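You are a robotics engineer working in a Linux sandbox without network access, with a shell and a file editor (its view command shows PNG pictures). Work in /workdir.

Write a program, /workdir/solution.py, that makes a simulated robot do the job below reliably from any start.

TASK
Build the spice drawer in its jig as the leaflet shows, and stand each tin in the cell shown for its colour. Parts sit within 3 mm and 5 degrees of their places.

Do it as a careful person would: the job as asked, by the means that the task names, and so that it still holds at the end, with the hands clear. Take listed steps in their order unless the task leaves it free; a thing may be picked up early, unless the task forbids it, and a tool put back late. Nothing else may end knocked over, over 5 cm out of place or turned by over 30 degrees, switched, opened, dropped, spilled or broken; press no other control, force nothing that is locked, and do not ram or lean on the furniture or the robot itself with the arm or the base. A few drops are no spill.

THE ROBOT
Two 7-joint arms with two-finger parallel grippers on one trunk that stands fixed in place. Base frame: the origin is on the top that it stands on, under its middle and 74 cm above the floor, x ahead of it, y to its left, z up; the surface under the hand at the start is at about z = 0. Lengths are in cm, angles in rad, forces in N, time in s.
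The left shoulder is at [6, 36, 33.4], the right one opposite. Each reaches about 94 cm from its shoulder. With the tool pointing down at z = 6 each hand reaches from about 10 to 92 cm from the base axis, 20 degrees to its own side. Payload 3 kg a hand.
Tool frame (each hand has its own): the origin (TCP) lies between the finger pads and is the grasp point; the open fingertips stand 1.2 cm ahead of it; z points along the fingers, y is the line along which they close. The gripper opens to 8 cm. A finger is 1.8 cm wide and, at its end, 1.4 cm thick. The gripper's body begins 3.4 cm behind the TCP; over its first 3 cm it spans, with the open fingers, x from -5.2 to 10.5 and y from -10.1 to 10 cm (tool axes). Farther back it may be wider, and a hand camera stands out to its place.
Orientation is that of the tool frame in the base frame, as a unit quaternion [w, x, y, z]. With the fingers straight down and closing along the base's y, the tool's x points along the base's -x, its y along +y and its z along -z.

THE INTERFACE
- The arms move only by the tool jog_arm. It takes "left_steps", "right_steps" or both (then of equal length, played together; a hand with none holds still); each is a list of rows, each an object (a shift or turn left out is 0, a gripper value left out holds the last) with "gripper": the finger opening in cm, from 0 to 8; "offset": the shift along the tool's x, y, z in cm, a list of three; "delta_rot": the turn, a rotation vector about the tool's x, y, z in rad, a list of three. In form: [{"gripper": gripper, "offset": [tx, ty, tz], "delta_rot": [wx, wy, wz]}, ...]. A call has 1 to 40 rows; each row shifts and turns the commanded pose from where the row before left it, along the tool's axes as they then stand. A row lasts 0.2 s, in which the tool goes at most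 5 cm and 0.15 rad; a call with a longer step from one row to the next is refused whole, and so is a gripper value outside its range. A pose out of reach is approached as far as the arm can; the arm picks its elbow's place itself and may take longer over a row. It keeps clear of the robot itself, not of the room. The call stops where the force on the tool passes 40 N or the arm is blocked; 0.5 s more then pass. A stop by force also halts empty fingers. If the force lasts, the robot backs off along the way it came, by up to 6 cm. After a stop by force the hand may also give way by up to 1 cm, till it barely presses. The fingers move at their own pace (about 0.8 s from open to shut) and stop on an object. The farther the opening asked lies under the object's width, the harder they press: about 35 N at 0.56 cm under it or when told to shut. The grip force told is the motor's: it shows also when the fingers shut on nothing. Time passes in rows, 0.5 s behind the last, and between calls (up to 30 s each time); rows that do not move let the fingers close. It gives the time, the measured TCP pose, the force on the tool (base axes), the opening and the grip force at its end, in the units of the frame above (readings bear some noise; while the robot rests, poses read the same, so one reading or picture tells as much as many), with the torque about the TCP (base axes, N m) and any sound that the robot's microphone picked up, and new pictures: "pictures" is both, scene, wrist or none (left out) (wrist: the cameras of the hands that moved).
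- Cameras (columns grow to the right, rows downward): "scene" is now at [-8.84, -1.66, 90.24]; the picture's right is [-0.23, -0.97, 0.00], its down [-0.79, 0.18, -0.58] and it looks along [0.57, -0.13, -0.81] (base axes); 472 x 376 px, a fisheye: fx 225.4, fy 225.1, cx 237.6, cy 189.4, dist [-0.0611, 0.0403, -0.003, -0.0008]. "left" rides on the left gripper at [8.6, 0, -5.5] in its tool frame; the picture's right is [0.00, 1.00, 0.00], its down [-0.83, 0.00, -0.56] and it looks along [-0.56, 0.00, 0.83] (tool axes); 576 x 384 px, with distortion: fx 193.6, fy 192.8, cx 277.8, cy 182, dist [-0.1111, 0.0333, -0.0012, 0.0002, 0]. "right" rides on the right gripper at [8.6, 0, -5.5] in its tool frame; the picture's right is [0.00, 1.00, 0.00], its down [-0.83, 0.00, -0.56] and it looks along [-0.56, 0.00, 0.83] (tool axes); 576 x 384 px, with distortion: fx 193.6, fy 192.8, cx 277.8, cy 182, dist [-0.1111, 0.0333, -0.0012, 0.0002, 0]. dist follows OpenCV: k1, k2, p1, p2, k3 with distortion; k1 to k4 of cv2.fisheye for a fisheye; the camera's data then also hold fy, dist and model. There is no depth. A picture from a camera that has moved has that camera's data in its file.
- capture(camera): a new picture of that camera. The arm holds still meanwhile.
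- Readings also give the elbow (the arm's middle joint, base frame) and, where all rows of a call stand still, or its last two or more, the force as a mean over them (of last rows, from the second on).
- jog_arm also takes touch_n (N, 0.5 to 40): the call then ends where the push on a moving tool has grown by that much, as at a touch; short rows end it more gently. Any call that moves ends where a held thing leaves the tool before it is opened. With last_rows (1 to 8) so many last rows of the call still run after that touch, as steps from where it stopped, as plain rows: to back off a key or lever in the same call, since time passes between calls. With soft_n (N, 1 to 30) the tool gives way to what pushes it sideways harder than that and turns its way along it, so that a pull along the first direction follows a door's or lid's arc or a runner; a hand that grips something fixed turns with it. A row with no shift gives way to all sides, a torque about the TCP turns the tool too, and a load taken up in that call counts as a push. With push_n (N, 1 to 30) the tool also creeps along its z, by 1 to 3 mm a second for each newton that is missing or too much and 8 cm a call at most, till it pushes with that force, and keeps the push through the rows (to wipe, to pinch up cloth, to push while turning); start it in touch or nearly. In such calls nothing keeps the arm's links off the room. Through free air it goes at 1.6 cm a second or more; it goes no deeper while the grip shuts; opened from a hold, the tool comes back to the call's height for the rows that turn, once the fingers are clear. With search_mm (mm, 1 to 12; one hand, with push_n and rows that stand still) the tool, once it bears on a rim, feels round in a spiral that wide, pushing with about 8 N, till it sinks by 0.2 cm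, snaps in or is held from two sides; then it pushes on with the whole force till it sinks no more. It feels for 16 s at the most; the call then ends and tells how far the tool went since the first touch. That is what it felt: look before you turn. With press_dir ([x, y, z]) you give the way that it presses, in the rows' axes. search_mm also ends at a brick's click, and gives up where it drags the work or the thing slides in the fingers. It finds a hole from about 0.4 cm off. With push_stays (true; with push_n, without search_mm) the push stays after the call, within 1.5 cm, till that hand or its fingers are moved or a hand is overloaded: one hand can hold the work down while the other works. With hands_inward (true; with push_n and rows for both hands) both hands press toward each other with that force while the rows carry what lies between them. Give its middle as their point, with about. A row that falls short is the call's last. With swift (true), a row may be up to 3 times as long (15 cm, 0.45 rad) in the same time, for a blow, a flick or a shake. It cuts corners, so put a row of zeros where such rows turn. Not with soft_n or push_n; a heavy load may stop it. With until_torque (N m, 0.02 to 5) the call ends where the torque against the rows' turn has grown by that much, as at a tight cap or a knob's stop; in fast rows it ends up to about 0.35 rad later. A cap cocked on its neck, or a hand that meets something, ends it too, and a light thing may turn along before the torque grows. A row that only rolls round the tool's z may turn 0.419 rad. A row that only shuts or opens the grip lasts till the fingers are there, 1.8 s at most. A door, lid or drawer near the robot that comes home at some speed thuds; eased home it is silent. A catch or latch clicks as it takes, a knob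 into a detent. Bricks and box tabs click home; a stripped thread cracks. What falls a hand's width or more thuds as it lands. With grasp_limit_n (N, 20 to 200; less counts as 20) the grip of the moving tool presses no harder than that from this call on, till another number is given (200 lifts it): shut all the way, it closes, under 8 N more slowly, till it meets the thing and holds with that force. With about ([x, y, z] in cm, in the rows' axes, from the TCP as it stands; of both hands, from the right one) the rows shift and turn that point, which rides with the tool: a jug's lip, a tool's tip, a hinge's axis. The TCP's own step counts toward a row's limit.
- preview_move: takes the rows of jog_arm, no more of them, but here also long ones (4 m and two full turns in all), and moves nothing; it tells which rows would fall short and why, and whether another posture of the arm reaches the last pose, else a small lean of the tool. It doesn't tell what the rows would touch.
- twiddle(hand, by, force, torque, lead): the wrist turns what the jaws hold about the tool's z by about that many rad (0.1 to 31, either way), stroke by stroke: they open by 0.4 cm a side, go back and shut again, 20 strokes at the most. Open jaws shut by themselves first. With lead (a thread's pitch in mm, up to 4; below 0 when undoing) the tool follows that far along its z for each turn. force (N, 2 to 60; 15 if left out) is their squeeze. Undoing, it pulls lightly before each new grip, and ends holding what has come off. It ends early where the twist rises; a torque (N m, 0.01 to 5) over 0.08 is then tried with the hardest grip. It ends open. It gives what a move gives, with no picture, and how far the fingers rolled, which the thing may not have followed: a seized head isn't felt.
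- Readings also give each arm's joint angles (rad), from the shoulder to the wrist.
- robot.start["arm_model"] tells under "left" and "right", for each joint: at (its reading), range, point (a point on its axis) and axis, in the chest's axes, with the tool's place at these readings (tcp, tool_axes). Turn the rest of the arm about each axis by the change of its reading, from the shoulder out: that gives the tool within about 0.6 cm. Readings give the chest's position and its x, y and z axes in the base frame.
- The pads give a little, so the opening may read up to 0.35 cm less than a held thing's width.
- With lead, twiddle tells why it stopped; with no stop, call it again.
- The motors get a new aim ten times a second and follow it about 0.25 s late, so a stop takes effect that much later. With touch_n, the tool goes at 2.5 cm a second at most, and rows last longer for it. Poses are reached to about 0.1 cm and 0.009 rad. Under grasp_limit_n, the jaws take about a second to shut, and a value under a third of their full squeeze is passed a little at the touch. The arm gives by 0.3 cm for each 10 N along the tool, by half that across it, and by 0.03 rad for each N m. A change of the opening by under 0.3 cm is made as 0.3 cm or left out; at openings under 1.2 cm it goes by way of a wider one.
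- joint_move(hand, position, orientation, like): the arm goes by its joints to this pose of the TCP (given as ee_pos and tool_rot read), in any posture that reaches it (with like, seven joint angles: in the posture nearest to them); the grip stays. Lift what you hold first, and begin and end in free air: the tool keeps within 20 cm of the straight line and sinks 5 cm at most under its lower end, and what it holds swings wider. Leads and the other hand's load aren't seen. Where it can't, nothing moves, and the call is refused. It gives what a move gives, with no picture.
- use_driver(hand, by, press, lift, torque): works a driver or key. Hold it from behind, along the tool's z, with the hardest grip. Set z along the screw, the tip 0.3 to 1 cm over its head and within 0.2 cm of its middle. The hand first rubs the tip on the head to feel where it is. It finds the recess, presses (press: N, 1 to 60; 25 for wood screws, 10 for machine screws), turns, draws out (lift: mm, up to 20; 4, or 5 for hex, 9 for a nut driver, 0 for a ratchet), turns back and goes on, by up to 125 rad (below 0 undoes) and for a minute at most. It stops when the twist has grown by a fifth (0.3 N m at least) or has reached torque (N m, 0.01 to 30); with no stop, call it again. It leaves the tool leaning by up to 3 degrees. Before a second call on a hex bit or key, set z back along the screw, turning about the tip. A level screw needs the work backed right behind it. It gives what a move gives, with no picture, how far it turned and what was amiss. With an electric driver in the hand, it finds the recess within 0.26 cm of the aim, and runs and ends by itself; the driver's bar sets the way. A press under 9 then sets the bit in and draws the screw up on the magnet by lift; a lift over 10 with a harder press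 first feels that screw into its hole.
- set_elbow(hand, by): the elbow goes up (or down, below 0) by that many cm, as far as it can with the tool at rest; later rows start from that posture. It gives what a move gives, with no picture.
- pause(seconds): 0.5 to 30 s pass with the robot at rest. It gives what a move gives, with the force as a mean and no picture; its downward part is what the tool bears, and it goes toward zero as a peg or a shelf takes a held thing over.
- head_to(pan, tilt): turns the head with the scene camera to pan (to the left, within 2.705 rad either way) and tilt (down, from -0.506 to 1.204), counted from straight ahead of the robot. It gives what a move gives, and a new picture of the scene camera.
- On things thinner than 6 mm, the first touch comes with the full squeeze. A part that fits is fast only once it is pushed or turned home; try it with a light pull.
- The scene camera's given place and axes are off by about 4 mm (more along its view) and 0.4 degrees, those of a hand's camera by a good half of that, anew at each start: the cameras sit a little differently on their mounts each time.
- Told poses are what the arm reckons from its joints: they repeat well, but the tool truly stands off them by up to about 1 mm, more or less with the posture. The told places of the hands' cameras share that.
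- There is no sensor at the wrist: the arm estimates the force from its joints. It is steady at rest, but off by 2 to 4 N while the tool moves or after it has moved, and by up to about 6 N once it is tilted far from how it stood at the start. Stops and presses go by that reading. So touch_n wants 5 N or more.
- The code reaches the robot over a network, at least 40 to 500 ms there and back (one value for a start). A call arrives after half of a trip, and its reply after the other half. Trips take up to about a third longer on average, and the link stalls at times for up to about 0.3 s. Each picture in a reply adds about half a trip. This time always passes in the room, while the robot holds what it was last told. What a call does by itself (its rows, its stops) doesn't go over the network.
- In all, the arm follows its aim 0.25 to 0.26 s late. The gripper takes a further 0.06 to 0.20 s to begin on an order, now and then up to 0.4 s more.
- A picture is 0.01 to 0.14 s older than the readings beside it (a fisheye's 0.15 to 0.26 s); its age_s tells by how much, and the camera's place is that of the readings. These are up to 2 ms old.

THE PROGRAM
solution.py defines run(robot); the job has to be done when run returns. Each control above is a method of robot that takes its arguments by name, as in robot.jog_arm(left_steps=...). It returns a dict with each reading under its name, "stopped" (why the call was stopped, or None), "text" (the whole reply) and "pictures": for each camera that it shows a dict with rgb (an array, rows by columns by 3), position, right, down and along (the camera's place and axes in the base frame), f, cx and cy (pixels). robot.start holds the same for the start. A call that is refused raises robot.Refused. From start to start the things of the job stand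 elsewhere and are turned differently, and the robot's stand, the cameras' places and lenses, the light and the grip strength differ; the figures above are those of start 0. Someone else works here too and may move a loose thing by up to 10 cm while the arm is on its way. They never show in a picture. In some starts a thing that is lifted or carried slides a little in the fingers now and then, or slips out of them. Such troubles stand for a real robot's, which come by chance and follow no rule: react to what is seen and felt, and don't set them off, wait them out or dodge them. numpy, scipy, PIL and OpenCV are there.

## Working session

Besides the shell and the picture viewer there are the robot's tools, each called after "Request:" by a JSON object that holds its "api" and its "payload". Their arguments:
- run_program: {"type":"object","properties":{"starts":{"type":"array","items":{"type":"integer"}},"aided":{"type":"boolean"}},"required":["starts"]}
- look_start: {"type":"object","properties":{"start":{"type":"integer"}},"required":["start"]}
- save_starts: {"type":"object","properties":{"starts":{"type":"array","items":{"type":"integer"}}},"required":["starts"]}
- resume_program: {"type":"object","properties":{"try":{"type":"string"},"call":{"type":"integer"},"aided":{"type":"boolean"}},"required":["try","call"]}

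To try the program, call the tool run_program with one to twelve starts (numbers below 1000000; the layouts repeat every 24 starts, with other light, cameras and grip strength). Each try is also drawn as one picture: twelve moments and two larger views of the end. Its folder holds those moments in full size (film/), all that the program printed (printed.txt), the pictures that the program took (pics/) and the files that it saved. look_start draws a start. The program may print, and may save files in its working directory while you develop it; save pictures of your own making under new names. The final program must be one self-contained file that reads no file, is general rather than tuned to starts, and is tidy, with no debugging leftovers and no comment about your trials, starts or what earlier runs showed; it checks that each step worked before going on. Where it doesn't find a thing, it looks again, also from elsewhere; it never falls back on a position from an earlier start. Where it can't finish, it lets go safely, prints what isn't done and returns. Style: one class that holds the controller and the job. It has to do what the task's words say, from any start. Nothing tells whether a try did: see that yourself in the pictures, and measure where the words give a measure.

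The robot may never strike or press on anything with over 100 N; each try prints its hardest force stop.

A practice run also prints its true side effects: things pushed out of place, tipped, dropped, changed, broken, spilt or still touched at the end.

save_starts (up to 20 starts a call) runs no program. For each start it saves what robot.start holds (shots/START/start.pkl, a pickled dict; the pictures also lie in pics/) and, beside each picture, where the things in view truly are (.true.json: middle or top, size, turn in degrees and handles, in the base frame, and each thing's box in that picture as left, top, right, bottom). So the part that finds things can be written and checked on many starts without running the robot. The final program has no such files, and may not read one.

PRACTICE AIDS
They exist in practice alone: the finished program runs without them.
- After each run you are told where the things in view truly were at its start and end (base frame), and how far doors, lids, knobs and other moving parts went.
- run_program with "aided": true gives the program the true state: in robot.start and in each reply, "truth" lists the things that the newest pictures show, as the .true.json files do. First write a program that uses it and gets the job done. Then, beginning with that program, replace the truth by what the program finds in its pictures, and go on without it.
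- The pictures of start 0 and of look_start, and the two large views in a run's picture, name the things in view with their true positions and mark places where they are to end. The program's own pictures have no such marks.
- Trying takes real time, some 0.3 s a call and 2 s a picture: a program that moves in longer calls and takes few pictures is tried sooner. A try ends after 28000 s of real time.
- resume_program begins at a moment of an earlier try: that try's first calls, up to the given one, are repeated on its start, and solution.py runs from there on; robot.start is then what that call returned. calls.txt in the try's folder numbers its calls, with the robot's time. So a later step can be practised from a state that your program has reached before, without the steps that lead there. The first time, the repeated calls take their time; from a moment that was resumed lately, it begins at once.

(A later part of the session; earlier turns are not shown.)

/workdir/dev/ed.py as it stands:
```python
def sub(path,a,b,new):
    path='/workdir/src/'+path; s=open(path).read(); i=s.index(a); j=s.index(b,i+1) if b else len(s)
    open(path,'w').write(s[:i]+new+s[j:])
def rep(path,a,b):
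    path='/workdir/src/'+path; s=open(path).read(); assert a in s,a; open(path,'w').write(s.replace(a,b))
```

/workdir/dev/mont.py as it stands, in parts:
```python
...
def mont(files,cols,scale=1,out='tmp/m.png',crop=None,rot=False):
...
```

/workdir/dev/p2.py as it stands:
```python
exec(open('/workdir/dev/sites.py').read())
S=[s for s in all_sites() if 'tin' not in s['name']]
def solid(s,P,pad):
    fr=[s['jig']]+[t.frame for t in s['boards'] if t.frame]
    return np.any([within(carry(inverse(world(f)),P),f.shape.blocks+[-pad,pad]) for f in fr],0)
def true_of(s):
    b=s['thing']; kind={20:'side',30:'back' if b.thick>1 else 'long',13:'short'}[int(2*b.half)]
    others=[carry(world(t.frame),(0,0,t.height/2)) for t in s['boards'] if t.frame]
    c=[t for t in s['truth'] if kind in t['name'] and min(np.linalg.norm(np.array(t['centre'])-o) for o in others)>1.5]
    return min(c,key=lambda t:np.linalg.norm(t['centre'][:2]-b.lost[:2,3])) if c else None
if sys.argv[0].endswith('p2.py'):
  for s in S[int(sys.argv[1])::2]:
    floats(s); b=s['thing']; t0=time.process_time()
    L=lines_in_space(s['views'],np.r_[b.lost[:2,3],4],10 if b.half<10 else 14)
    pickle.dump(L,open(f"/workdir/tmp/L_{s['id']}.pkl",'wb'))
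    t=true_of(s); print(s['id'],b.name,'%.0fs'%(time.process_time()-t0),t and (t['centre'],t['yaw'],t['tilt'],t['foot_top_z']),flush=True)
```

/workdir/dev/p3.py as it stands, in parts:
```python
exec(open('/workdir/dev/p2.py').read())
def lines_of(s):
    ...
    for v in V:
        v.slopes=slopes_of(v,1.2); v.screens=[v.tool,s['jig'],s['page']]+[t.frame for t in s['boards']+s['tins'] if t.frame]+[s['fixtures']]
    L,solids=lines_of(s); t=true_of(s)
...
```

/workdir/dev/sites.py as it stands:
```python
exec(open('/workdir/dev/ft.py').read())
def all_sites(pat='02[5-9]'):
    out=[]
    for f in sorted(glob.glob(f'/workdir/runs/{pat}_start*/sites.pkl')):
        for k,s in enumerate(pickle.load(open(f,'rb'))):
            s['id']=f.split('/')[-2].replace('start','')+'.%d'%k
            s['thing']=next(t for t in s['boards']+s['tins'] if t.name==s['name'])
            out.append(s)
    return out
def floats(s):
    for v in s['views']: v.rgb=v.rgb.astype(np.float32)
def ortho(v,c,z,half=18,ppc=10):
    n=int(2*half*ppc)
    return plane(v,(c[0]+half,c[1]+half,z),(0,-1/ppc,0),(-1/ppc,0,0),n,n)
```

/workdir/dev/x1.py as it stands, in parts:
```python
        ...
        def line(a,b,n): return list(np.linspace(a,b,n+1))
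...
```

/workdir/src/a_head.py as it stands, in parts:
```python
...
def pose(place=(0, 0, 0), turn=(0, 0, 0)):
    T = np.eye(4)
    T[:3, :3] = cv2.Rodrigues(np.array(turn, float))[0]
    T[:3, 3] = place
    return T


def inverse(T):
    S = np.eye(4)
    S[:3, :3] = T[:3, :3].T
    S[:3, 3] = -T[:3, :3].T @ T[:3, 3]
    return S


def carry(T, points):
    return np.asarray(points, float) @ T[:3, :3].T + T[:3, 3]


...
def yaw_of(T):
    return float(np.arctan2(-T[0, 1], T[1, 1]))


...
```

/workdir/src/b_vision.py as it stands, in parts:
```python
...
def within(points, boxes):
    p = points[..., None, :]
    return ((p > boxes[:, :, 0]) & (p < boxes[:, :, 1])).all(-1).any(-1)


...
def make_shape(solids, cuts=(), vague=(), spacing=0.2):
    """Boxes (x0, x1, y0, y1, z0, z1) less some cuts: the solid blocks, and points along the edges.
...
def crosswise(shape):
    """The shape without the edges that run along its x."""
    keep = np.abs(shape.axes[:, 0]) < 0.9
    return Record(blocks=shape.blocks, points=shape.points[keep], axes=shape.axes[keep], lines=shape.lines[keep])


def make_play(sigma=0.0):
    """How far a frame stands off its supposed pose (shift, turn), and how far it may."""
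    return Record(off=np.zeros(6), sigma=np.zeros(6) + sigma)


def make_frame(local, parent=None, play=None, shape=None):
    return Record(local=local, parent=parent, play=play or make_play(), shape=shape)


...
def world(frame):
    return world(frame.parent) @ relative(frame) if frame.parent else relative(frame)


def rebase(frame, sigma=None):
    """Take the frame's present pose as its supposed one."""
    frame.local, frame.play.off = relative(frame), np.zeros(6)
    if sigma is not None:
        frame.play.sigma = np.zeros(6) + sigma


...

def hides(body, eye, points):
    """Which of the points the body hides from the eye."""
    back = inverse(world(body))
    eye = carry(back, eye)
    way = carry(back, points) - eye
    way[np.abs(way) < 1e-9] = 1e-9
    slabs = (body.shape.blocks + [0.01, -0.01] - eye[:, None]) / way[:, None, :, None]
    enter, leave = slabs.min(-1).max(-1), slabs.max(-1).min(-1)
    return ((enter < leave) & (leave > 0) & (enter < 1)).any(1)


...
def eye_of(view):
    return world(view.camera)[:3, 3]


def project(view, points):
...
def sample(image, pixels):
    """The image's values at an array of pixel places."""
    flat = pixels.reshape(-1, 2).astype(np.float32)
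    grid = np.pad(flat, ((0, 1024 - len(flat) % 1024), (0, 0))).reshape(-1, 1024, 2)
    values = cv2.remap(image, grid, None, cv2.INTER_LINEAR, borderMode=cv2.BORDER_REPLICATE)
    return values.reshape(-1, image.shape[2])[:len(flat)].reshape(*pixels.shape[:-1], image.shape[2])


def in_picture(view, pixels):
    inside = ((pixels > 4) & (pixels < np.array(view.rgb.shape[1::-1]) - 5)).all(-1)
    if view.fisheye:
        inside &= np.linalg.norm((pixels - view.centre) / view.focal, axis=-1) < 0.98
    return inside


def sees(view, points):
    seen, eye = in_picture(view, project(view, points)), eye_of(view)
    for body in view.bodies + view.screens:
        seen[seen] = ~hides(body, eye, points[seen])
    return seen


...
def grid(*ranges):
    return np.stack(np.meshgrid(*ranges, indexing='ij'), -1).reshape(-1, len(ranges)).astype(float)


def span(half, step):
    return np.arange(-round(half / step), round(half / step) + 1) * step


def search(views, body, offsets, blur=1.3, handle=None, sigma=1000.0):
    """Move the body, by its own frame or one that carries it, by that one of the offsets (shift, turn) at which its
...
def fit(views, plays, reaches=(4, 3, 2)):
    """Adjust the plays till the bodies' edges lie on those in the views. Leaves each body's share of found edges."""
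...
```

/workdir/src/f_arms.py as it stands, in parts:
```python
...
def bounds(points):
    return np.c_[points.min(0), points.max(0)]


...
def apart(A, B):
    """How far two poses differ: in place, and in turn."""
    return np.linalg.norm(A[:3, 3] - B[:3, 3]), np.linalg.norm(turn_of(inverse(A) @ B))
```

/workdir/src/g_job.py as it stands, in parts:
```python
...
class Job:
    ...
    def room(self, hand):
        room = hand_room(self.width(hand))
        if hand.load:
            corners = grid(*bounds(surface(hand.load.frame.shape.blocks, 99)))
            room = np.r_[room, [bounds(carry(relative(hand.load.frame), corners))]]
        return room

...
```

View /workdir/tmp/m.png

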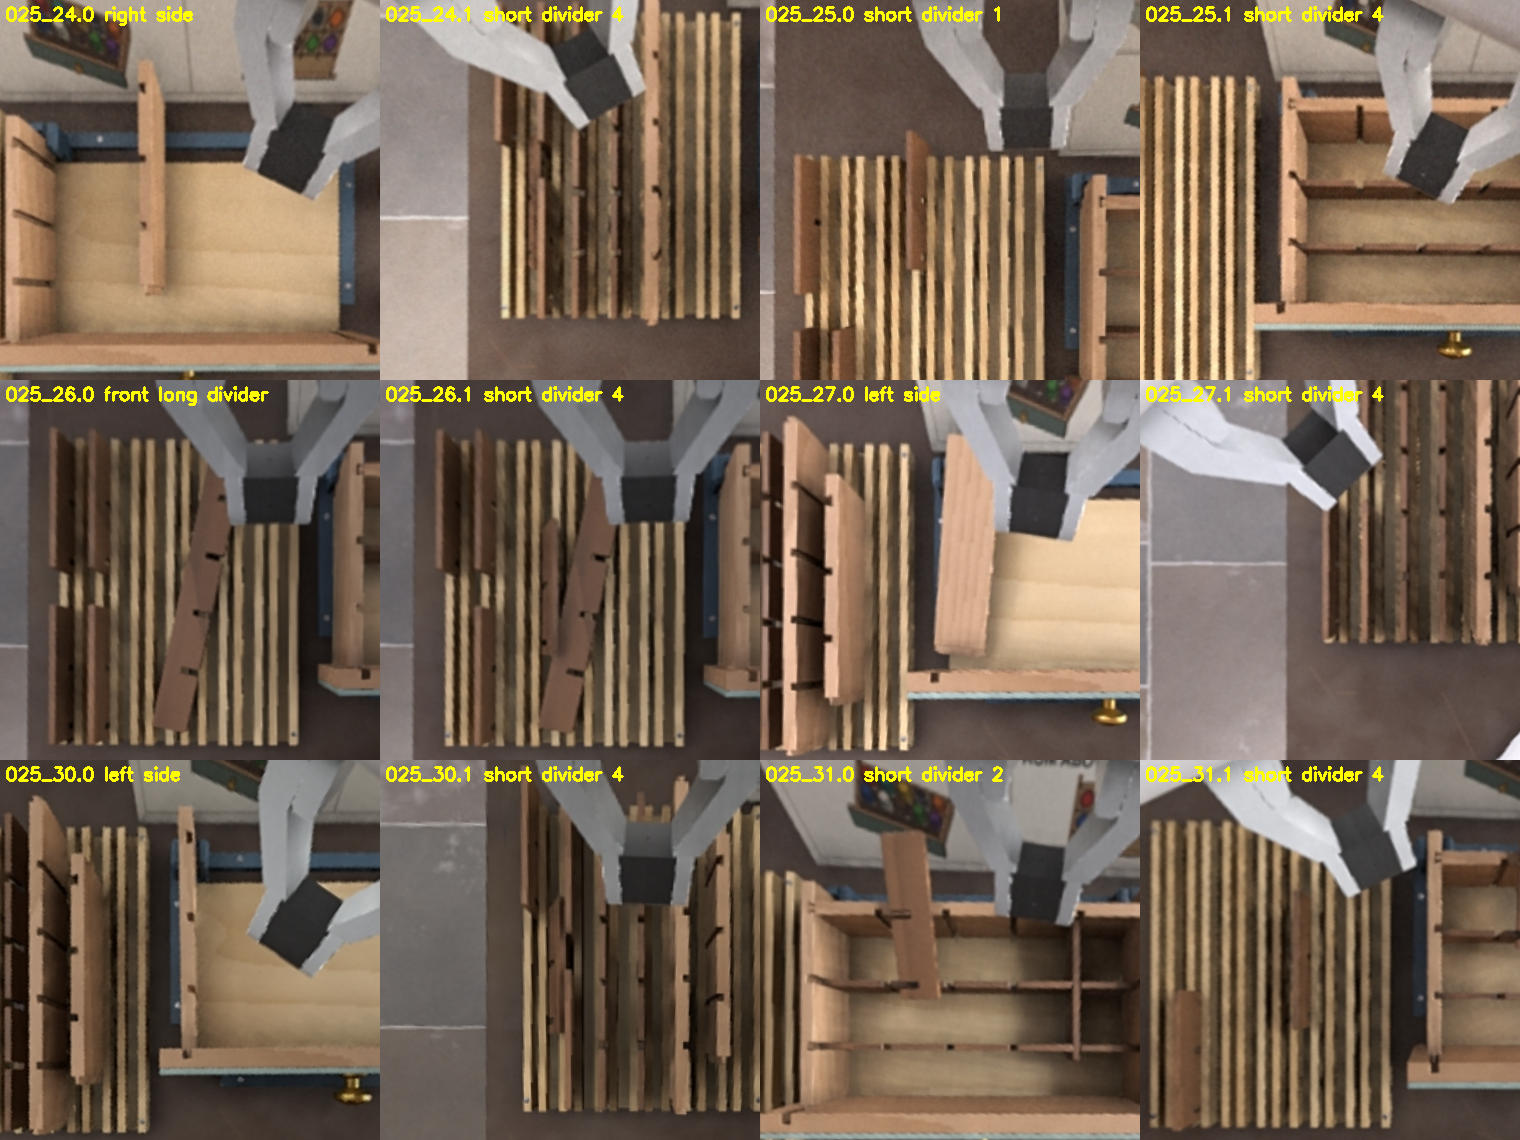

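```bash
cd /workdir/dev && export OMP_NUM_THREADS=1 OPENBLAS_NUM_THREADS=1 && cat > q1.py <<'E'
exec(open('/workdir/dev/sites.py').read())
S=[s for s in all_sites() if 'tin' not in s['name']]
ims=[]
for k in map(int,sys.argv[1:]):
    s=S[k]; floats(s); v=s['views'][2]
    L=np.log(cv2.GaussianBlur(v.rgb,(0,0),.8)+6)
    a=L[...,0]-L[...,1]; b=L[...,1]-L[...,2]
    im=v.rgb.astype(np.uint8)[::-1,::-1,::-1].copy(); cv2.putText(im,s['id']+' '+s['name'],(5,20),0,.6,(0,255,255),2)
    ims+=[im]+[cv2.applyColorMap(np.clip(x,0,255).astype(np.uint8),cv2.COLORMAP_TURBO)[::-1,::-1] for x in (a*450,(a-b+.25)*450)]
mont(ims,3,.9)
E
python q1.py 2 4 9 10
```

```text
(no output)
```

View /workdir/tmp/m.png

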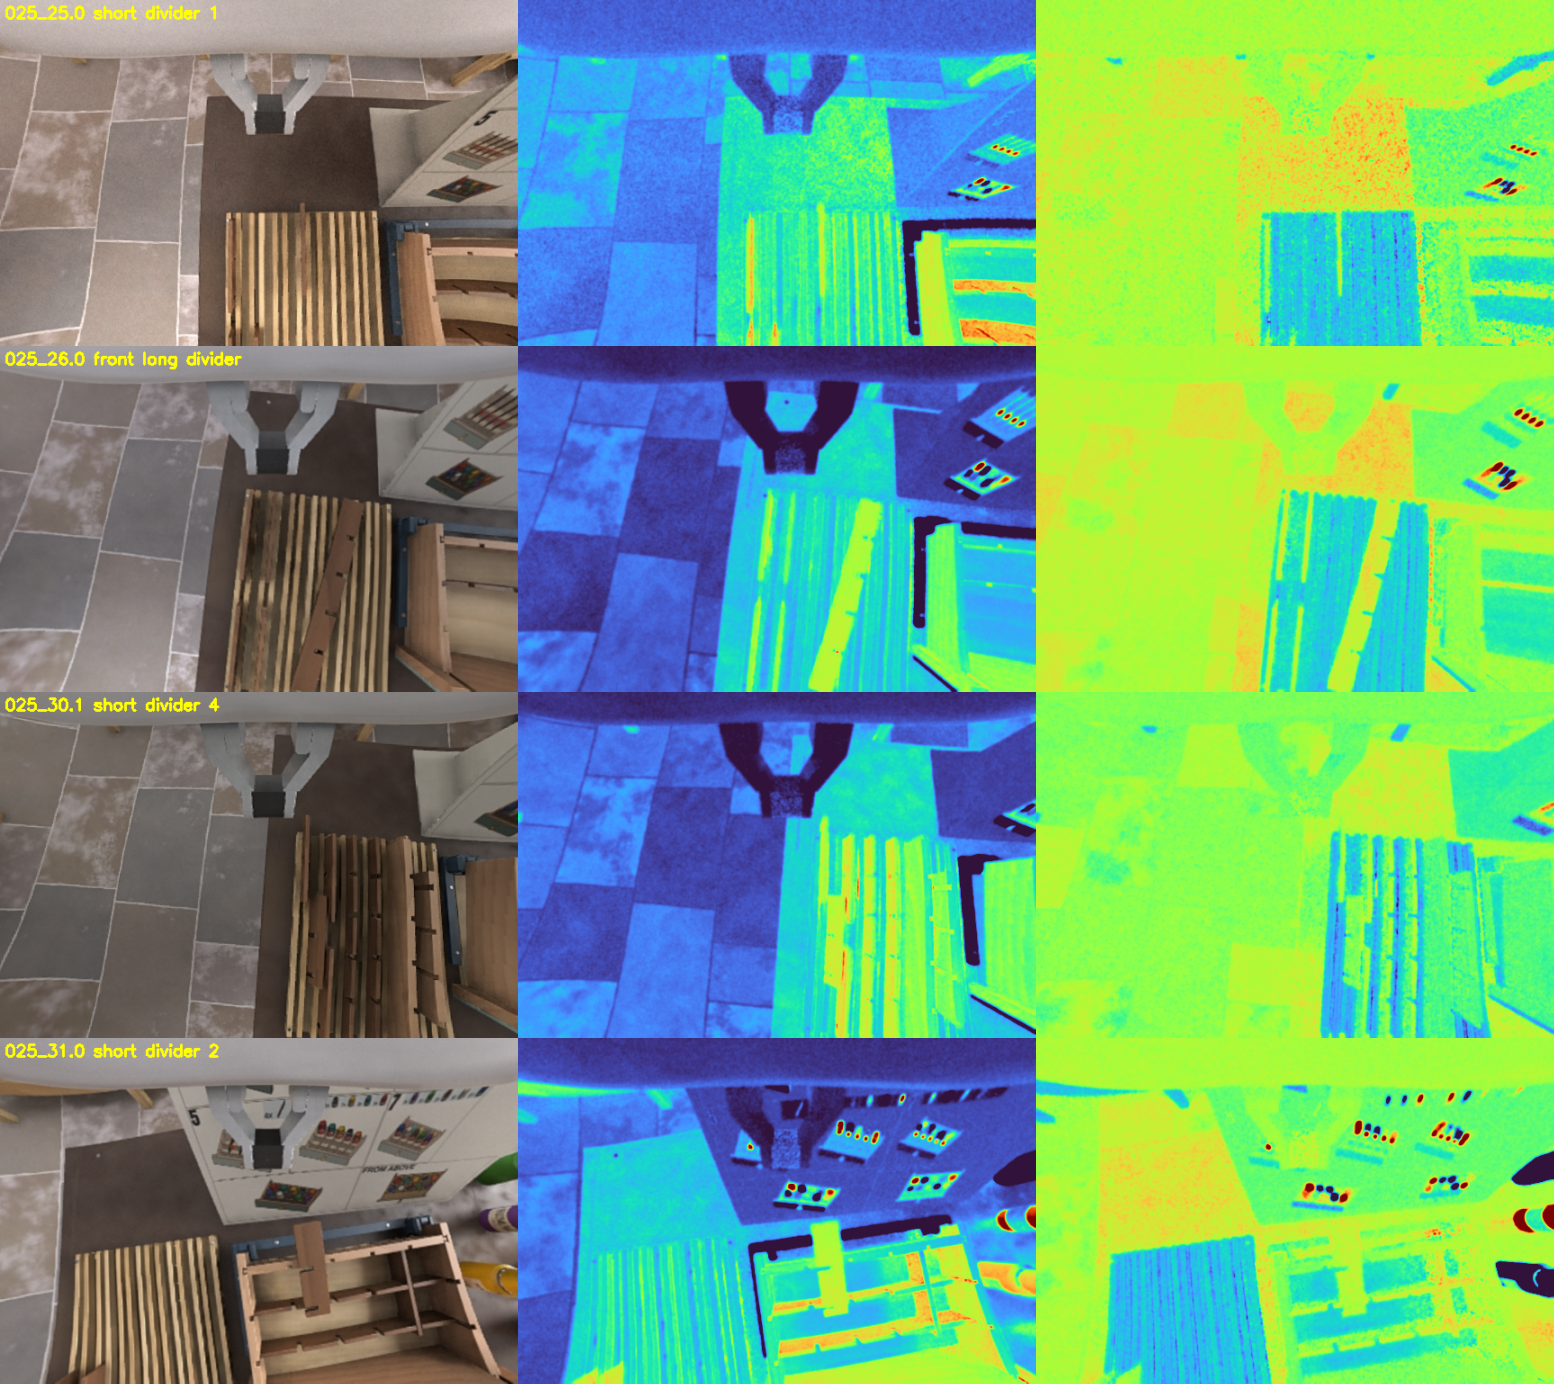

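```bash
cd /workdir/dev && export OMP_NUM_THREADS=1 OPENBLAS_NUM_THREADS=1 && cp ../src/f_fallen.py old_fallen.py && python - <<'E'
from ed import *
sub('b_vision.py','def hides(','# ----','''def meets(body, eye, points):
    """On the way from the eye (0) to each point (1) and on: where the body is met."""
    back = inverse(world(body))
    eye = carry(back, eye)
    way = carry(back, points) - eye
    way[np.abs(way) < 1e-9] = 1e-9
    slabs = (body.shape.blocks + [0.01, -0.01] - eye[:, None]) / way[:, None, :, None]
    enter, leave = slabs.min(-1).max(-1), slabs.max(-1).min(-1)
    return np.where((enter < leave) & (leave > 0), enter, np.inf).min(1)


''')
rep('b_vision.py','~hides(body, eye, points[seen])','meets(body, eye, points[seen]) >= 1')
E
cat > ../src/f_fallen.py <<'E'


# ---------------------------------------------------------------- finding a thing that has fallen

CHART_STEP, CHART_HALF = 0.15, 27


def shades(colours):
    """Colours as two ratios and a brightness, scaled to about what tells them apart."""
    r, g, b = np.moveaxis(np.log(colours + 6), -1, 0)
    return np.stack([(r - g) / 0.025, (g - b) / 0.03, (r + g + b) / 1.2], -1)


def make_chart(view, centre, alike):
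    """A view as cast on the table: the shades, how high the known things reach up each ray, and where one is met
    that looks like the lost one."""
    eye, steps = eye_of(view), span(CHART_HALF, CHART_STEP)
    middle = eye + (centre - eye) * eye[2] / (eye[2] - centre[2])
    points, size = grid(middle[0] + steps, middle[1] + steps, [0]), (len(steps), len(steps))
    pixels, depths = project(view, points), np.array([meets(body, eye, points) for body in view.screens])
    tops = np.where(in_picture(view, pixels), eye[2] * (1 - depths.min(0).clip(0, 1)), eye[2]).reshape(size)
    like = np.array([any(body is other for other in alike) for body in view.screens])[depths.argmin(0)]
    like = (like & (depths.min(0) < 1)).reshape(size) & (tops < 15)
    return Record(eye=eye, corner=points[0, :2], tops=maximum_filter(tops, 3), like=like,
                  shades=shades(sample(cv2.GaussianBlur(view.rgb, (0, 0), 0.7), pixels)).reshape(*size, 3))


def density(known, asked):
    """How common each asked shade is among the known ones."""
    bins = [np.round(s + (40, 40, 0)).astype(int).clip(0, (99, 99, 15)) for s in (known, asked)]
    counts = np.zeros((100, 100, 16))
    np.add.at(counts, tuple(bins[0].T), 1 / len(known))
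    return gaussian_filter(counts, 1.0)[tuple(np.moveaxis(bins[1], -1, 0))]


def weigh_charts(charts, own):
    """Note for each ray how much its shade speaks for a thing with these shades rather than for the known scene."""
    rest = np.concatenate([chart.shades[~chart.like & (chart.tops < 15)] for chart in charts])
    for chart in charts:
        a, b = density(own, chart.shades) + 1e-6, density(rest, chart.shades)
        odds = (a - b) / (a + b)
        chart.odds = np.where(maximum_filter(chart.like, 3), odds.clip(None, 0), odds).astype(np.float32)


def lattice(count):
    """Points spread evenly over a square about zero, no two in line."""
    k = np.arange(count) + 0.5
    return np.c_[k / count, k * 0.618 % 1] - 0.5


def board_skin(board):
    """Patches of a board's surface about its middle, in opposite pairs: midpoint, way to either patch, area."""
    length, count = 2 * board.half, int(board.half) + 10
    (u, v), (s, t) = lattice(2 * count).T, lattice(count).T
    mids = np.r_[np.c_[u * length, 0 * u, v * board.height], np.c_[s * length, t * board.thick, 0 * s]]
    ways = np.repeat([(0, board.thick / 2, 0), (0, 0, board.height / 2)], (2 * count, count), 0)
    return mids, ways, np.repeat([board.height / 2, board.thick], (2 * count, count)) * length / count


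def cover_scores(charts, skin, places, turns):
    """For each pose of a thing how much of the rays that it would cover speaks for it, less what speaks against."""
    mids, ways, areas = (np.float32(part) for part in skin)
    turns = np.float32(turns.as_matrix().transpose(1, 0, 2))
    mids, ways = turns @ mids.T + np.float32(places.T[..., None]), turns @ ways.T
    areas, scores = areas / np.linalg.norm(skin[1], axis=1).astype(np.float32), 0
    for chart in charts:
        eye = np.float32(chart.eye)[:, None, None]
        facing = ((eye - mids) * ways).sum(0)
        points = mids + np.sign(facing) * ways
        gain = eye[2] / (eye[2] - points[2].clip(None, 15))
        i, j = ((eye[:2] + (points[:2] - eye[:2]) * gain - np.float32(chart.corner)[:, None, None]) / CHART_STEP
                + 0.5).astype(np.int32).clip(0, len(chart.tops) - 1)
        shown = chart.odds[i, j] * (points[2] > chart.tops[i, j] - 0.3)
        scores += (shown * np.abs(facing) * gain ** 3) @ areas / chart.eye[2]
    return scores / len(charts)


def make_solids(frames, centre, step=0.2):
    """A test of whether points lie in one of these bodies or under the table."""
    axes = [centre[0] + span(26, step), centre[1] + span(26, step), np.arange(-0.3, 10, step)]
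    points = grid(*axes)
    full = points[:, 2] < 0
    for frame in frames:
        local = carry(inverse(world(frame)), points)
        near = np.flatnonzero(within(local, bounds(frame.shape.blocks.transpose(0, 2, 1).reshape(-1, 3))[None]))
        full[near] |= within(local[near], frame.shape.blocks)
    full = full.reshape([len(axis) for axis in axes])
    return lambda p: full[tuple(np.moveaxis(((p - points[0]) / step + 0.5).astype(int).clip(0, np.array(full.shape) - 1), -1, 0))]


def climb(merit, places, turns, size, rounds=((3000, 1.0), (1200, 0.7), (500, 0.4), (200, 0.2), (100, 0.1))):
    """Improve the best of many poses by ever smaller random steps. Gives them with their merits, the best first."""
    random = np.random.default_rng(0)
    merits = np.concatenate([merit(places[k:k + 2000], turns[k:k + 2000]) for k in range(0, len(places), 2000)])
    for count, step in rounds:
        best = np.argsort(-merits)[:count]
        places, turns, merits = places[best], turns[best], merits[best]
        for _ in range(round(16 / step ** 0.7)):
            shift, turn = random.normal(0, step, (2, count, 3)) * (random.random((2, count, 3)) < 0.5)
            new_places, new_turns = places + turns.apply(shift * size[0]), turns * Rotation.from_rotvec(turn * size[1])
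            new_merits = merit(new_places, new_turns)
            better = new_merits > merits
            places, merits = np.where(better[:, None], new_places, places), np.maximum(merits, new_merits)
            turns = Rotation.from_quat(np.where(better[:, None], new_turns.as_quat(), turns.as_quat()))
    return [(merits[k], pose(places[k], turns[k].as_rotvec())) for k in np.argsort(-merits)]


def ways_round(board, T):
    """The four poses in which a board fills the same room."""
    middle = pose((0, 0, board.height / 2))
    return [T @ middle @ pose(turn=turn) @ inverse(middle) for turn in np.r_[np.zeros((1, 3)), np.pi * np.eye(3)]]
E
sed -i 's/from scipy.ndimage import .*/from scipy.ndimage import gaussian_filter, gaussian_filter1d, maximum_filter/' ../src/a_head.py
cat > q2.py <<'E'
exec(open('/workdir/dev/p2.py').read())
def prep(s):
    floats(s); b=s['thing']; V=s['views']; known=[t.frame for t in s['boards'] if t.frame]
    for v in V: v.screens=[v.tool,s['jig'],s['page'],s['fixtures']]+known+[t.frame for t in s['tins'] if t.frame]
    c=np.r_[b.lost[:2,3],3.]
    front=make_frame(pose(),s['jig'],shape=make_shape([(-1.62,0.02,-17.52,17.52,.85,8.22)],spacing=50))
    for v in V: v.screens.append(front)
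    C=[make_chart(v,c,known+[front]) for v in V]
    own=np.concatenate([ch.shades[~maximum_filter(~ch.like,3)] for ch in C])
    weigh_charts(C,own)
    return C,known,c
if sys.argv[0].endswith('q2.py'):
    ims=[]
    for k in map(int,sys.argv[1:]):
        s=S[k]; t0=time.process_time(); C,known,c=prep(s); print(time.process_time()-t0)
        for ch in C:
            im=cv2.applyColorMap((ch.odds*127+128).astype(np.uint8),cv2.COLORMAP_TURBO); im[ch.tops>15]=0; im=im[::-1,::-1].copy()
            cv2.putText(im,s['id']+' '+s['name'],(5,20),0,.6,(255,255,255),2); ims.append(im)
    mont(ims,4,1)
E
python q2.py 0 2 9 10
```

```text
23.155596306
23.20062087
22.582630575000003
23.58127397599999
```

View /workdir/tmp/m.png

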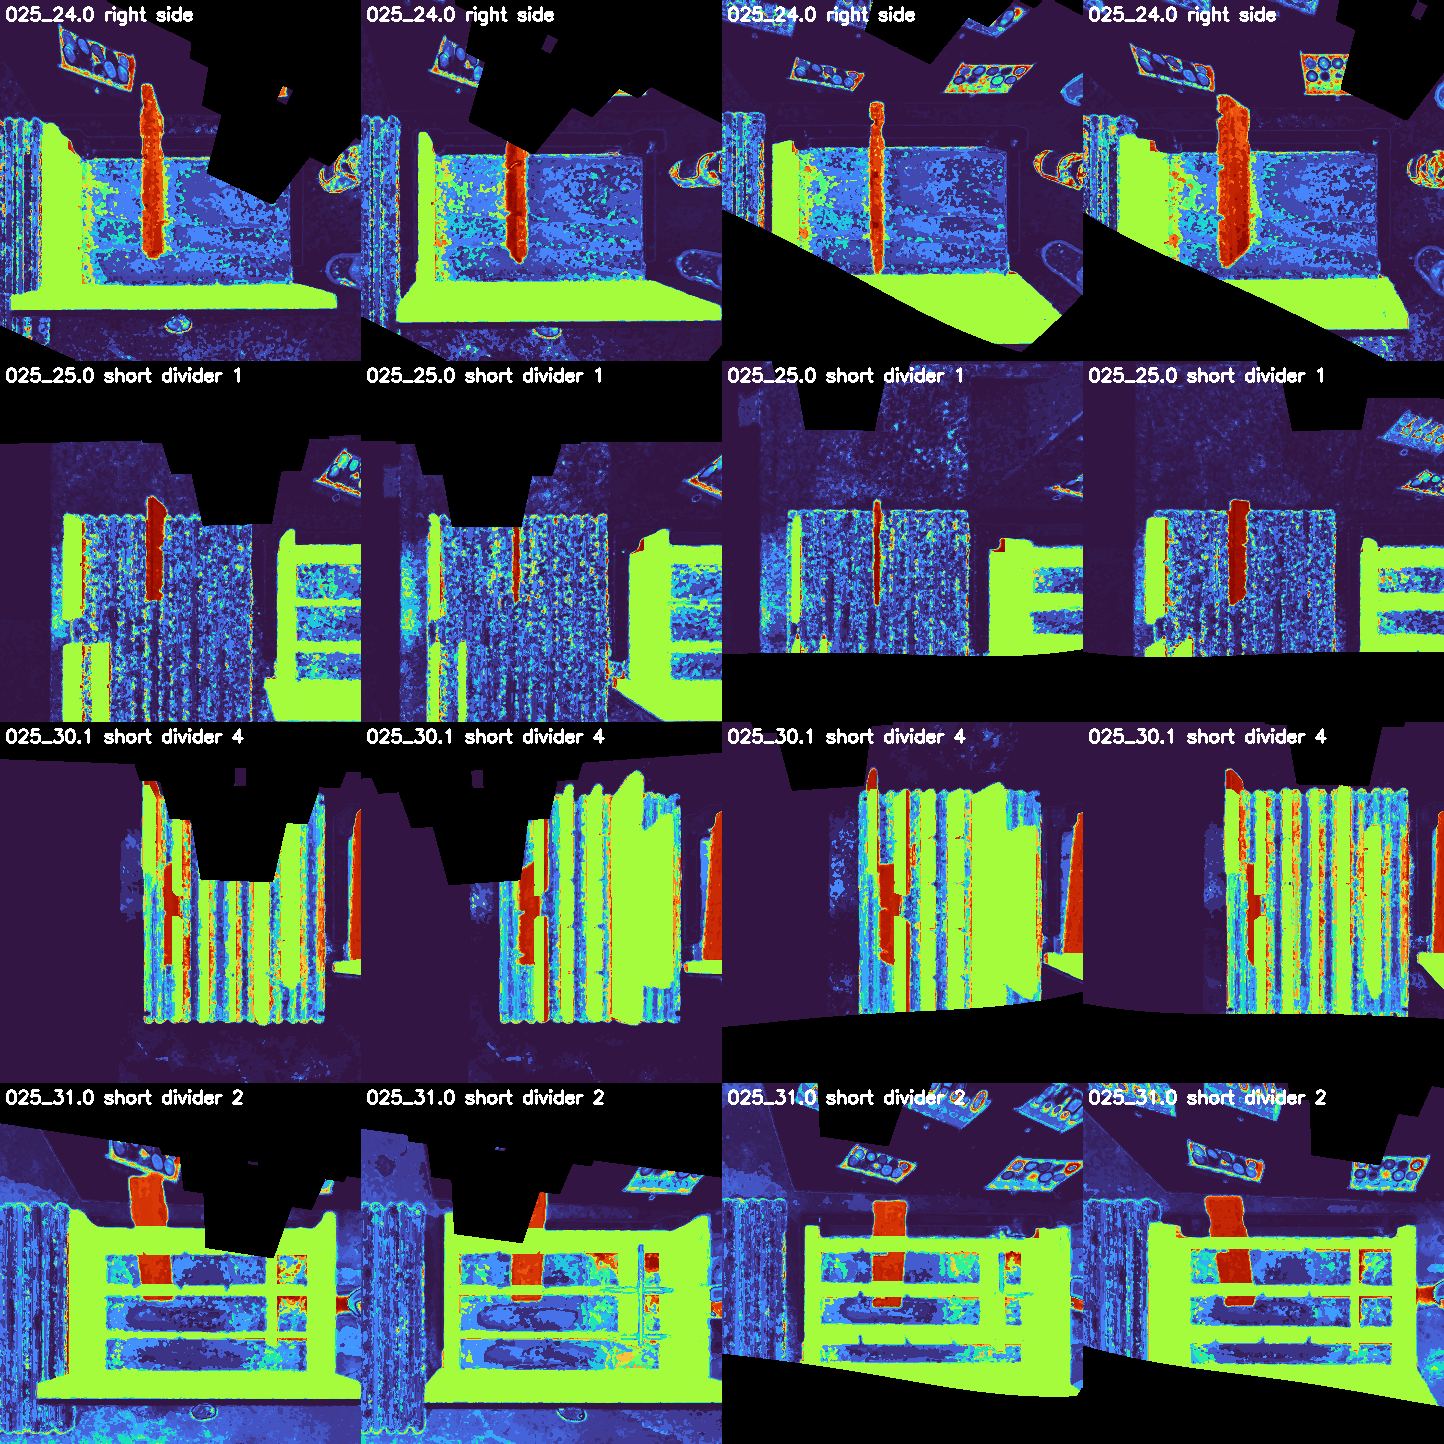

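```bash
cd /workdir/dev && export OMP_NUM_THREADS=1 OPENBLAS_NUM_THREADS=1 && python - <<'E'
from ed import *
sub('b_vision.py','def meets(','# ----','''def meets(body, eye, points):
    """On the way from the eye (0) to each point (1) and on: where the body is met."""
    back = inverse(world(body))
    eye = carry(back, eye)
    rates, first = 1 / ((carry(back, points) - eye).T.copy() + 1e-9), np.full(len(points), np.inf)
    for low, high in (body.shape.blocks + [0.01, -0.01] - eye[:, None]).transpose(0, 2, 1)[..., None]:
        a, b = low * rates, high * rates
        enter, leave = np.minimum(a, b).max(0), np.maximum(a, b).min(0)
        first = np.where((enter < leave) & (leave > 0) & (enter < first), enter, first)
    return first


''')
E
cat > q3.py <<'E'
exec(open('/workdir/dev/q2.py').read())
def cands(s,n=150000):
    b=s['thing']; C,known,c=prep(s); solid=make_solids([s['jig'],s['page']]+known,c); skin=board_skin(b)
    core=skin[0][::2]
    def merit(P,R):
        return cover_scores(C,skin,P,R)-2*b.half*solid(core@R.as_matrix().transpose(0,2,1)+P[:,None]).mean(1)*4
    rng=np.random.default_rng(1); mid=carry(b.lost,(0,0,b.height/2))
    P=np.c_[mid[:2]+rng.normal(0,5,(n,2)),rng.uniform(.5,9,n)]
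    R=Rotation.from_euler('ZYX',np.c_[np.arctan2(b.lost[1,0],b.lost[0,0])+rng.normal(0,.5,n),rng.normal(0,2/b.half,n),rng.uniform(0,np.pi,n)])
    F=climb(merit,P,R,(np.array([1.5,.6,.6]),np.array([.4,1/b.half,1/b.half])))
    out=[]
    for m,T in F:
        if all(np.linalg.norm(T[:3,3]-U[:3,3])>.7 or abs(T[:3,1]@U[:3,1])<.95 for _,U in out): out.append((m,T))
    return out
if sys.argv[0].endswith('q3.py'):
  for s in S[int(sys.argv[1])::2]:
    t0=time.process_time(); t=true_of(s); out=cands(s); pickle.dump(out,open(f"/workdir/tmp/C_{s['id']}.pkl",'wb'))
    print(s['id'],s['name'],'%.0fs'%(time.process_time()-t0),t and (t['centre'],t['yaw'],t['tilt']),len(out),*['\n    %.1f %s yaw %.0f tilt %.0f err %.1f'%(m,T[:3,3].round(1),np.degrees(np.arctan2(T[1,0],T[0,0])),np.degrees(np.arccos(abs(T[2,2]))),np.linalg.norm(T[:3,3]-t['centre']) if t else -1) for m,T in out[:2]],flush=True)
E
(python q3.py 0 > ../tmp/a.txt 2>&1 & python q3.py 1 > ../tmp/b.txt 2>&1; wait); cat ../tmp/a.txt ../tmp/b.txt
```

```text
025_24.0 right side 5s ([44.4, 20.6, 3.4], 0.0, 180) 1 
    56.8 [44.3 20.5  3.3] yaw 0 tilt 2 err 0.2
025_25.0 short divider 1 4s ([48.3, 39.8, 2.4], 0.0, 9) 1 
    24.3 [48.4 39.6  2.6] yaw -1 tilt 15 err 0.3
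025_26.0 front long divider 5s ([38.2, 37.1, 2.1], -12.0, 90) 1 
    85.1 [38.2 37.2  2.4] yaw -12 tilt 88 err 0.3
025_27.0 left side 4s ([41.8, 30.7, 2.7], -6.0, 90) 2 
    61.4 [42.1 30.6  2.8] yaw -5 tilt 77 err 0.3 
    60.6 [42.  30.8  2.9] yaw -5 tilt 72 err 0.3
025_30.0 left side 4s ([39.6, 12.3, 4.3], 0.0, 5) 2 
    42.7 [39.8 12.3  4.7] yaw 1 tilt 8 err 0.4 
    41.4 [39.3 12.4  4.1] yaw 0 tilt 6 err 0.4
025_31.0 short divider 2 4s ([46.3, 33.0, 6.1], 2.0, 88) 2 
    43.2 [46.2 32.9  6.1] yaw 3 tilt 87 err 0.1 
    41.6 [46.1 32.9  6.3] yaw 3 tilt 69 err 0.3
025_33.0 back 5s ([47.6, 2.0, 3.4], -90.0, 0) 5 
    51.4 [47.6  3.4  3.8] yaw -90 tilt 3 err 1.5 
    50.8 [47.7  2.   3.6] yaw -90 tilt 3 err 0.2
025_34.1 short divider 4 4s None 59 
    45.7 [49.  24.7  9.2] yaw -63 tilt 80 err -1.0 
    45.6 [48.7 25.8  9.3] yaw -63 tilt 80 err -1.0
025_36.1 short divider 4 4s ([39.3, 44.6, 2.1], 0.0, 36) 14 
    24.5 [39.6 44.2  5.1] yaw 4 tilt 79 err 3.0 
    23.7 [39.  44.6  5.7] yaw 3 tilt 87 err 3.6
025_38.1 short divider 4 4s ([38.2, 36.5, 3.5], 0.0, 21) 9 
    25.6 [34.9 25.9  3.2] yaw -34 tilt 11 err 11.1 
    25.4 [35.6 25.5  3.3] yaw -35 tilt 9 err 11.3
025_44.1 short divider 4 4s ([38.4, 39.0, 2.1], 5.0, 90) 13 
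    48.5 [41.4 33.9  5.7] yaw -76 tilt 82 err 7.0 
    47.2 [41.5 33.2  6.7] yaw -76 tilt 79 err 8.0
025_24.1 short divider 4 4s ([33.6, 58.3, 2.1], 0.0, 36) 5 
    22.8 [33.7 58.   3.2] yaw 5 tilt 40 err 1.2 
    21.9 [33.6 58.9  1.7] yaw -2 tilt 65 err 0.8
025_25.1 short divider 4 4s ([41.1, 23.4, 2.5], -1.0, 0) 43 
    38.1 [48.2 39.2  3.6] yaw 3 tilt 8 err 17.3 
    37.0 [47.7 39.5  2.6] yaw -7 tilt 24 err 17.4
025_26.1 short divider 4 4s ([37.8, 40.9, 2.1], 0.0, 36) 8 
    44.1 [34.7 39.   4.2] yaw -1 tilt 89 err 4.2 
    42.9 [36.6 38.   3.8] yaw -13 tilt 88 err 3.6
025_27.1 short divider 4 4s ([29.1, 60.7, 2.4], 0.0, 0) 1 
    18.4 [28.9 60.5  2.6] yaw -1 tilt 6 err 0.3
025_30.1 short divider 4 4s ([36.4, 38.3, 2.1], 0.0, 36) 26 
    326.7 [38.6  9.  17.4] yaw 76 tilt 77 err 33.2 
    275.7 [38.1 13.5 16.1] yaw -69 tilt 84 err 28.5
025_31.1 short divider 4 3s ([38.7, 55.6, 2.4], 0.0, 0) 2 
    22.4 [45.6 33.2  6.8] yaw 4 tilt 79 err 23.8 
    20.5 [38.8 55.5  2.7] yaw -1 tilt 3 err 0.3
025_34.0 back 5s ([48.0, 26.5, 5.8], -52.0, 106) 11 
    71.7 [48.  26.1  6. ] yaw -52 tilt 88 err 0.4 
    71.7 [48.  26.2  6.1] yaw -51 tilt 74 err 0.4
025_36.0 rear long divider 5s ([39.4, 15.7, 4.8], -78.0, 93) 4 
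    79.8 [39.3 15.7  4.8] yaw -78 tilt 83 err 0.1 
    77.8 [39.  17.5  5. ] yaw -78 tilt 85 err 1.8
025_38.0 front long divider 5s ([39.6, 22.9, 3.6], -34.0, 0) 1 
    55.4 [39.3 22.9  3.8] yaw -35 tilt 1 err 0.3
025_44.0 rear long divider 5s ([44.2, 22.2, 6.3], -76.0, 90) 4 
    86.6 [44.  22.2  6.3] yaw -76 tilt 73 err 0.2 
    84.8 [43.7 23.5  6.4] yaw -76 tilt 80 err 1.4
```

```bash
cd /workdir/dev && export OMP_NUM_THREADS=1 OPENBLAS_NUM_THREADS=1 && cat >> ../src/f_fallen.py <<'E'


def board_guesses(charts, board, solid, count=150000):
    """Distinct poses of a board, near the one in which it was lost, that suit the charts; and their merit function."""
    skin, random = board_skin(board), np.random.default_rng(0)

    def merit(places, turns):
        core = skin[0][::2] @ turns.as_matrix().transpose(0, 2, 1) + places[:, None]
        return cover_scores(charts, skin, places, turns) - 8 * board.half * solid(core).mean(1)

    places = np.c_[board.lost[:2, 3] + random.normal(0, 5, (count, 2)), random.uniform(0.5, 9, count)]
    angles = random.normal((yaw_of(board.lost), 0, 0), (0.5, 2 / board.half, 1.5), (count, 3))
    steps = np.array([(1.5, 0.6, 0.6), (0.4, 1 / board.half, 1 / board.half)])
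    guesses = []
    for _, T in climb(merit, places, Rotation.from_euler('ZYX', angles), steps):
        if all(apart(T, other)[0] > 0.6 or abs(T[:3, 1] @ other[:3, 1]) < 0.97 for other in guesses):
            guesses.append(T)
    return guesses, merit


def match_board(views, board, T):
    """A frame for a board whose middle has about that pose, turned the way round in which its edges show best."""
    frame = make_frame(T @ pose((0, 0, -board.height / 2)), play=make_play((0, 0.3, 0.3, 0.2, 0.03, 0.03)), shape=board.shape)
    for view in views:
        view.bodies = [frame]
    fit(views, [frame.play], (4, 3, 2))
    rebase(frame, (0.2, 0.2, 0.2, 0.05, 0.02, 0.02))
    tried = []
    for frame.local in ways_round(board, frame.local):
        ends = make_frame(pose(), frame, shape=crosswise(board.shape))
        for view in views:
            view.bodies = [ends]
        tried.append((search(views, ends, grid(span(2, 0.1), [0], [0], [0], [0], [0]), 1.0, frame), frame.local))
    frame.local = max(tried, key=lambda entry: entry[0])[1]
    for view in views:
        view.bodies = [frame]
    fit(views, [frame.play])
    rebase(frame)
    return frame, [t[0] for t in tried]
E
python - <<'E'
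from ed import *
rep('f_fallen.py',"    full = points[:, 2] < 0\n","    full = (points[:, 2] < 0) | (points[:, 2] > 11.8)\n")
rep('f_fallen.py',"np.arange(-0.3, 10, step)","np.arange(-0.3, 12, step)")
rep('f_fallen.py',"under the table.","under the table, or too high for a thing at rest.")
rep('f_fallen.py',"clip(None, 15)","clip(None, 12)")
E
cat > q3.py <<'E'
exec(open('/workdir/dev/q2.py').read())
def found(s,verbose=True):
    b=s['thing']; V=s['views']; t=true_of(s); C,known,c=prep(s); solid=make_solids([s['jig'],s['page']]+known,c)
    G,merit=board_guesses(C,b,solid); out=[]
    for T in G[:5]:
        f,tr=match_board(V,b,T); W=world(f)@pose((0,0,b.height/2)); sh=[]
        for v in V: v.bodies=[f]; fit([v],[make_play()],(2,)); sh+=f.hits
        m0,m=[merit(X[None,:3,3],Rotation.from_matrix(X[None,:3,:3]))[0] for X in (T,W)]
        out.append((m+max(tr)/2,f,'   %.1f>%.1f %s yaw %.0f tilt %.0f err %.2f share %.2f flips %s'%(m0,m,W[:3,3].round(1),np.degrees(np.arctan2(W[1,0],W[0,0])),np.degrees(np.arccos(W[2,2])),np.linalg.norm(W[:3,3]-t['centre']) if t else -1,np.mean(sh),np.round(tr))))
    out.sort(key=lambda o:-o[0]); return out,t
if sys.argv[0].endswith('q3.py'):
  ids=sorted({s['id'].split('.')[0] for s in S})[int(sys.argv[1])::2]
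  for i in ids:
    prev=None
    for s in [s for s in S if s['id'].startswith(i+'.')]:
        if prev: next(b for b in s['boards'] if b.name==prev[0]).frame=prev[1]
        t0=time.process_time(); out,t=found(s); prev=(s['name'],out[0][1])
        pickle.dump(world(out[0][1]),open(f"/workdir/tmp/C_{s['id']}.pkl",'wb'))
        print(s['id'],s['name'],'%.0fs'%(time.process_time()-t0),t and (t['centre'],t['yaw'],t['tilt']),*['\n'+o[2] for o in out[:2]],flush=True)
E
(python q3.py 0 > ../tmp/a.txt 2>&1 & python q3.py 1 > ../tmp/b.txt 2>&1; wait); cat ../tmp/a.txt ../tmp/b.txt
```

```text
025_24.0 right side 5s ([44.4, 20.6, 3.4], 0.0, 180) 
   56.7>53.7 [44.3 20.6  3.4] yaw 1 tilt 0 err 0.14 share 0.83 flips [ 2. 16.  1.  5.]
025_24.1 short divider 4 6s ([33.6, 58.3, 2.1], 0.0, 36) 
   22.2>18.0 [33.6 58.5  2.1] yaw 1 tilt 65 err 0.18 share 0.59 flips [ -3. -21. -18.  -9.] 
   22.0>11.6 [33.7 58.7  1.8] yaw -4 tilt 79 err 0.50 share 0.59 flips [ -5.  -0.  -5. -12.]
025_26.0 front long divider 5s ([38.2, 37.1, 2.1], -12.0, 90) 
   85.3>81.5 [38.1 37.1  2.1] yaw -12 tilt 89 err 0.07 share 0.90 flips [36.  0. -0. 35.]
025_26.1 short divider 4 5s ([37.8, 40.9, 2.1], 0.0, 36) 
   31.9>24.7 [37.6 40.8  2.3] yaw -1 tilt 36 err 0.31 share 0.85 flips [ 13. -13. -12.   1.] 
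   33.1>25.8 [37.7 40.6  2.4] yaw 2 tilt 47 err 0.44 share 0.75 flips [  1. -16. -26.  -3.]
025_30.0 left side 6s ([39.6, 12.3, 4.3], 0.0, 5) 
   40.8>38.5 [39.4 12.4  4.4] yaw 0 tilt 5 err 0.21 share 0.92 flips [ 0. 30. -2.  9.] 
   40.8>38.1 [39.4 12.4  4.4] yaw 0 tilt 5 err 0.20 share 0.93 flips [29. -8.  8. -1.]
025_30.1 short divider 4 6s ([36.4, 38.3, 2.1], 0.0, 36) 
   27.0>20.9 [35.8 37.9  3.1] yaw 4 tilt 79 err 1.24 share 0.60 flips [-12. -14. -21. -19.] 
   26.1>19.6 [36.2 38.4  2.4] yaw 6 tilt 50 err 0.38 share 0.62 flips [ -9. -23. -11.  -9.]
025_33.0 back 7s ([47.6, 2.0, 3.4], -90.0, 0) 
   51.1>46.6 [47.7  2.   3.3] yaw -90 tilt 0 err 0.13 share 0.90 flips [ 36. -23.  34. -21.] 
   50.8>47.5 [47.7  2.   3.3] yaw -90 tilt 0 err 0.12 share 0.91 flips [ 29. -19.  28. -18.]
025_36.0 rear long divider 7s ([39.4, 15.7, 4.8], -78.0, 93) 
   76.0>77.4 [39.3 15.7  4.8] yaw -78 tilt 94 err 0.12 share 0.89 flips [55.  0.  5. 54.] 
   75.9>77.3 [39.3 15.7  4.8] yaw -78 tilt 93 err 0.12 share 0.90 flips [54.  4.  8. 51.]
025_36.1 short divider 4 6s ([39.3, 44.6, 2.1], 0.0, 36) 
   24.8>11.1 [39.6 44.3  4.9] yaw 3 tilt 61 err 2.82 share 0.58 flips [-17.  -6. -13. -14.] 
   22.7>12.2 [39.  44.4  4.6] yaw 2 tilt 71 err 2.50 share 0.70 flips [-16.  -9. -10. -11.]
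025_44.0 rear long divider 7s ([44.2, 22.2, 6.3], -76.0, 90) 
   84.1>80.5 [44.2 22.1  6.3] yaw 104 tilt 90 err 0.08 share 0.92 flips [12. 48. 51.  9.] 
   82.3>80.5 [44.2 22.1  6.3] yaw 104 tilt 90 err 0.08 share 0.93 flips [47.  7.  3. 49.]
025_44.1 short divider 4 5s ([38.4, 39.0, 2.1], 5.0, 90) 
   46.7>43.8 [38.4 39.   2.2] yaw 4 tilt 91 err 0.08 share 0.93 flips [-7.  8. -9. -9.]
025_25.0 short divider 1 4s ([48.3, 39.8, 2.4], 0.0, 9) 
   24.4>20.7 [48.3 39.4  2.5] yaw -1 tilt 20 err 0.44 share 0.81 flips [ -1. -16.  -7.  -3.]
025_25.1 short divider 4 6s ([41.1, 23.4, 2.5], -1.0, 0) 
   3.0>1.1 [43.1 23.2  2.1] yaw 179 tilt 1 err 2.05 share 0.66 flips [-0. -0. -4.  0.] 
   2.8>-2.9 [40.8 23.2  1.9] yaw 178 tilt 6 err 0.76 share 0.68 flips [-2. -6. -6. -1.]
025_27.0 left side 6s ([41.8, 30.7, 2.7], -6.0, 90) 
   61.8>57.3 [41.8 30.7  2.7] yaw -6 tilt 90 err 0.06 share 0.80 flips [-10.   7. -11.   5.] 
   60.7>50.9 [42.6 30.6  2.8] yaw 174 tilt 90 err 0.79 share 0.76 flips [ -8.   9. -13.   9.]
025_27.1 short divider 4 5s ([29.1, 60.7, 2.4], 0.0, 0) 
   18.5>16.8 [29.1 60.6  2.5] yaw -0 tilt 1 err 0.14 share 0.93 flips [  3. -10. -14.   1.] 
   17.5>10.8 [28.3 59.8  1.3] yaw 180 tilt 31 err 1.65 share 0.71 flips [ -1. -13. -18.   0.]
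025_31.0 short divider 2 5s ([46.3, 33.0, 6.1], 2.0, 88) 
   43.3>39.0 [46.1 32.9  6.1] yaw 1 tilt 88 err 0.18 share 0.94 flips [36.  3.  8. 19.] 
   41.5>38.6 [46.2 32.9  6.1] yaw 1 tilt 93 err 0.17 share 0.92 flips [ 4. 32. 18.  9.]
025_31.1 short divider 4 5s ([38.7, 55.6, 2.4], 0.0, 0) 
   21.5>18.4 [38.6 55.3  2.5] yaw 180 tilt 6 err 0.38 share 0.82 flips [ -3. -15. -11.  -0.]
025_34.0 back 7s ([48.0, 26.5, 5.8], -52.0, 106) 
   71.4>62.9 [47.9 26.5  5.8] yaw -52 tilt 107 err 0.10 share 0.90 flips [-5. 84. -7. 83.] 
   69.7>61.6 [47.9 26.5  5.8] yaw 128 tilt 74 err 0.10 share 0.90 flips [74. -5. 74. -6.]
025_34.1 short divider 4 6s None 
   16.0>13.7 [36.7 44.3  3.5] yaw 0 tilt 11 err -1.00 share 0.84 flips [  0. -13. -16.   0.] 
   15.4>13.5 [36.8 44.2  4.3] yaw 1 tilt 1 err -1.00 share 0.75 flips [ -2. -19. -16.  -4.]
025_38.0 front long divider 5s ([39.6, 22.9, 3.6], -34.0, 0) 
   55.4>53.4 [39.5 22.9  3.6] yaw 145 tilt 1 err 0.14 share 0.80 flips [27.  6.  6. 32.]
025_38.1 short divider 4 6s ([38.2, 36.5, 3.5], 0.0, 21) 
   20.7>15.2 [38.  36.5  3.6] yaw -0 tilt 21 err 0.23 share 0.84 flips [  5. -13. -17.  -2.] 
   22.1>15.2 [38.  36.5  3.6] yaw -0 tilt 21 err 0.24 share 0.85 flips [  5. -18. -15.  -5.]
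```

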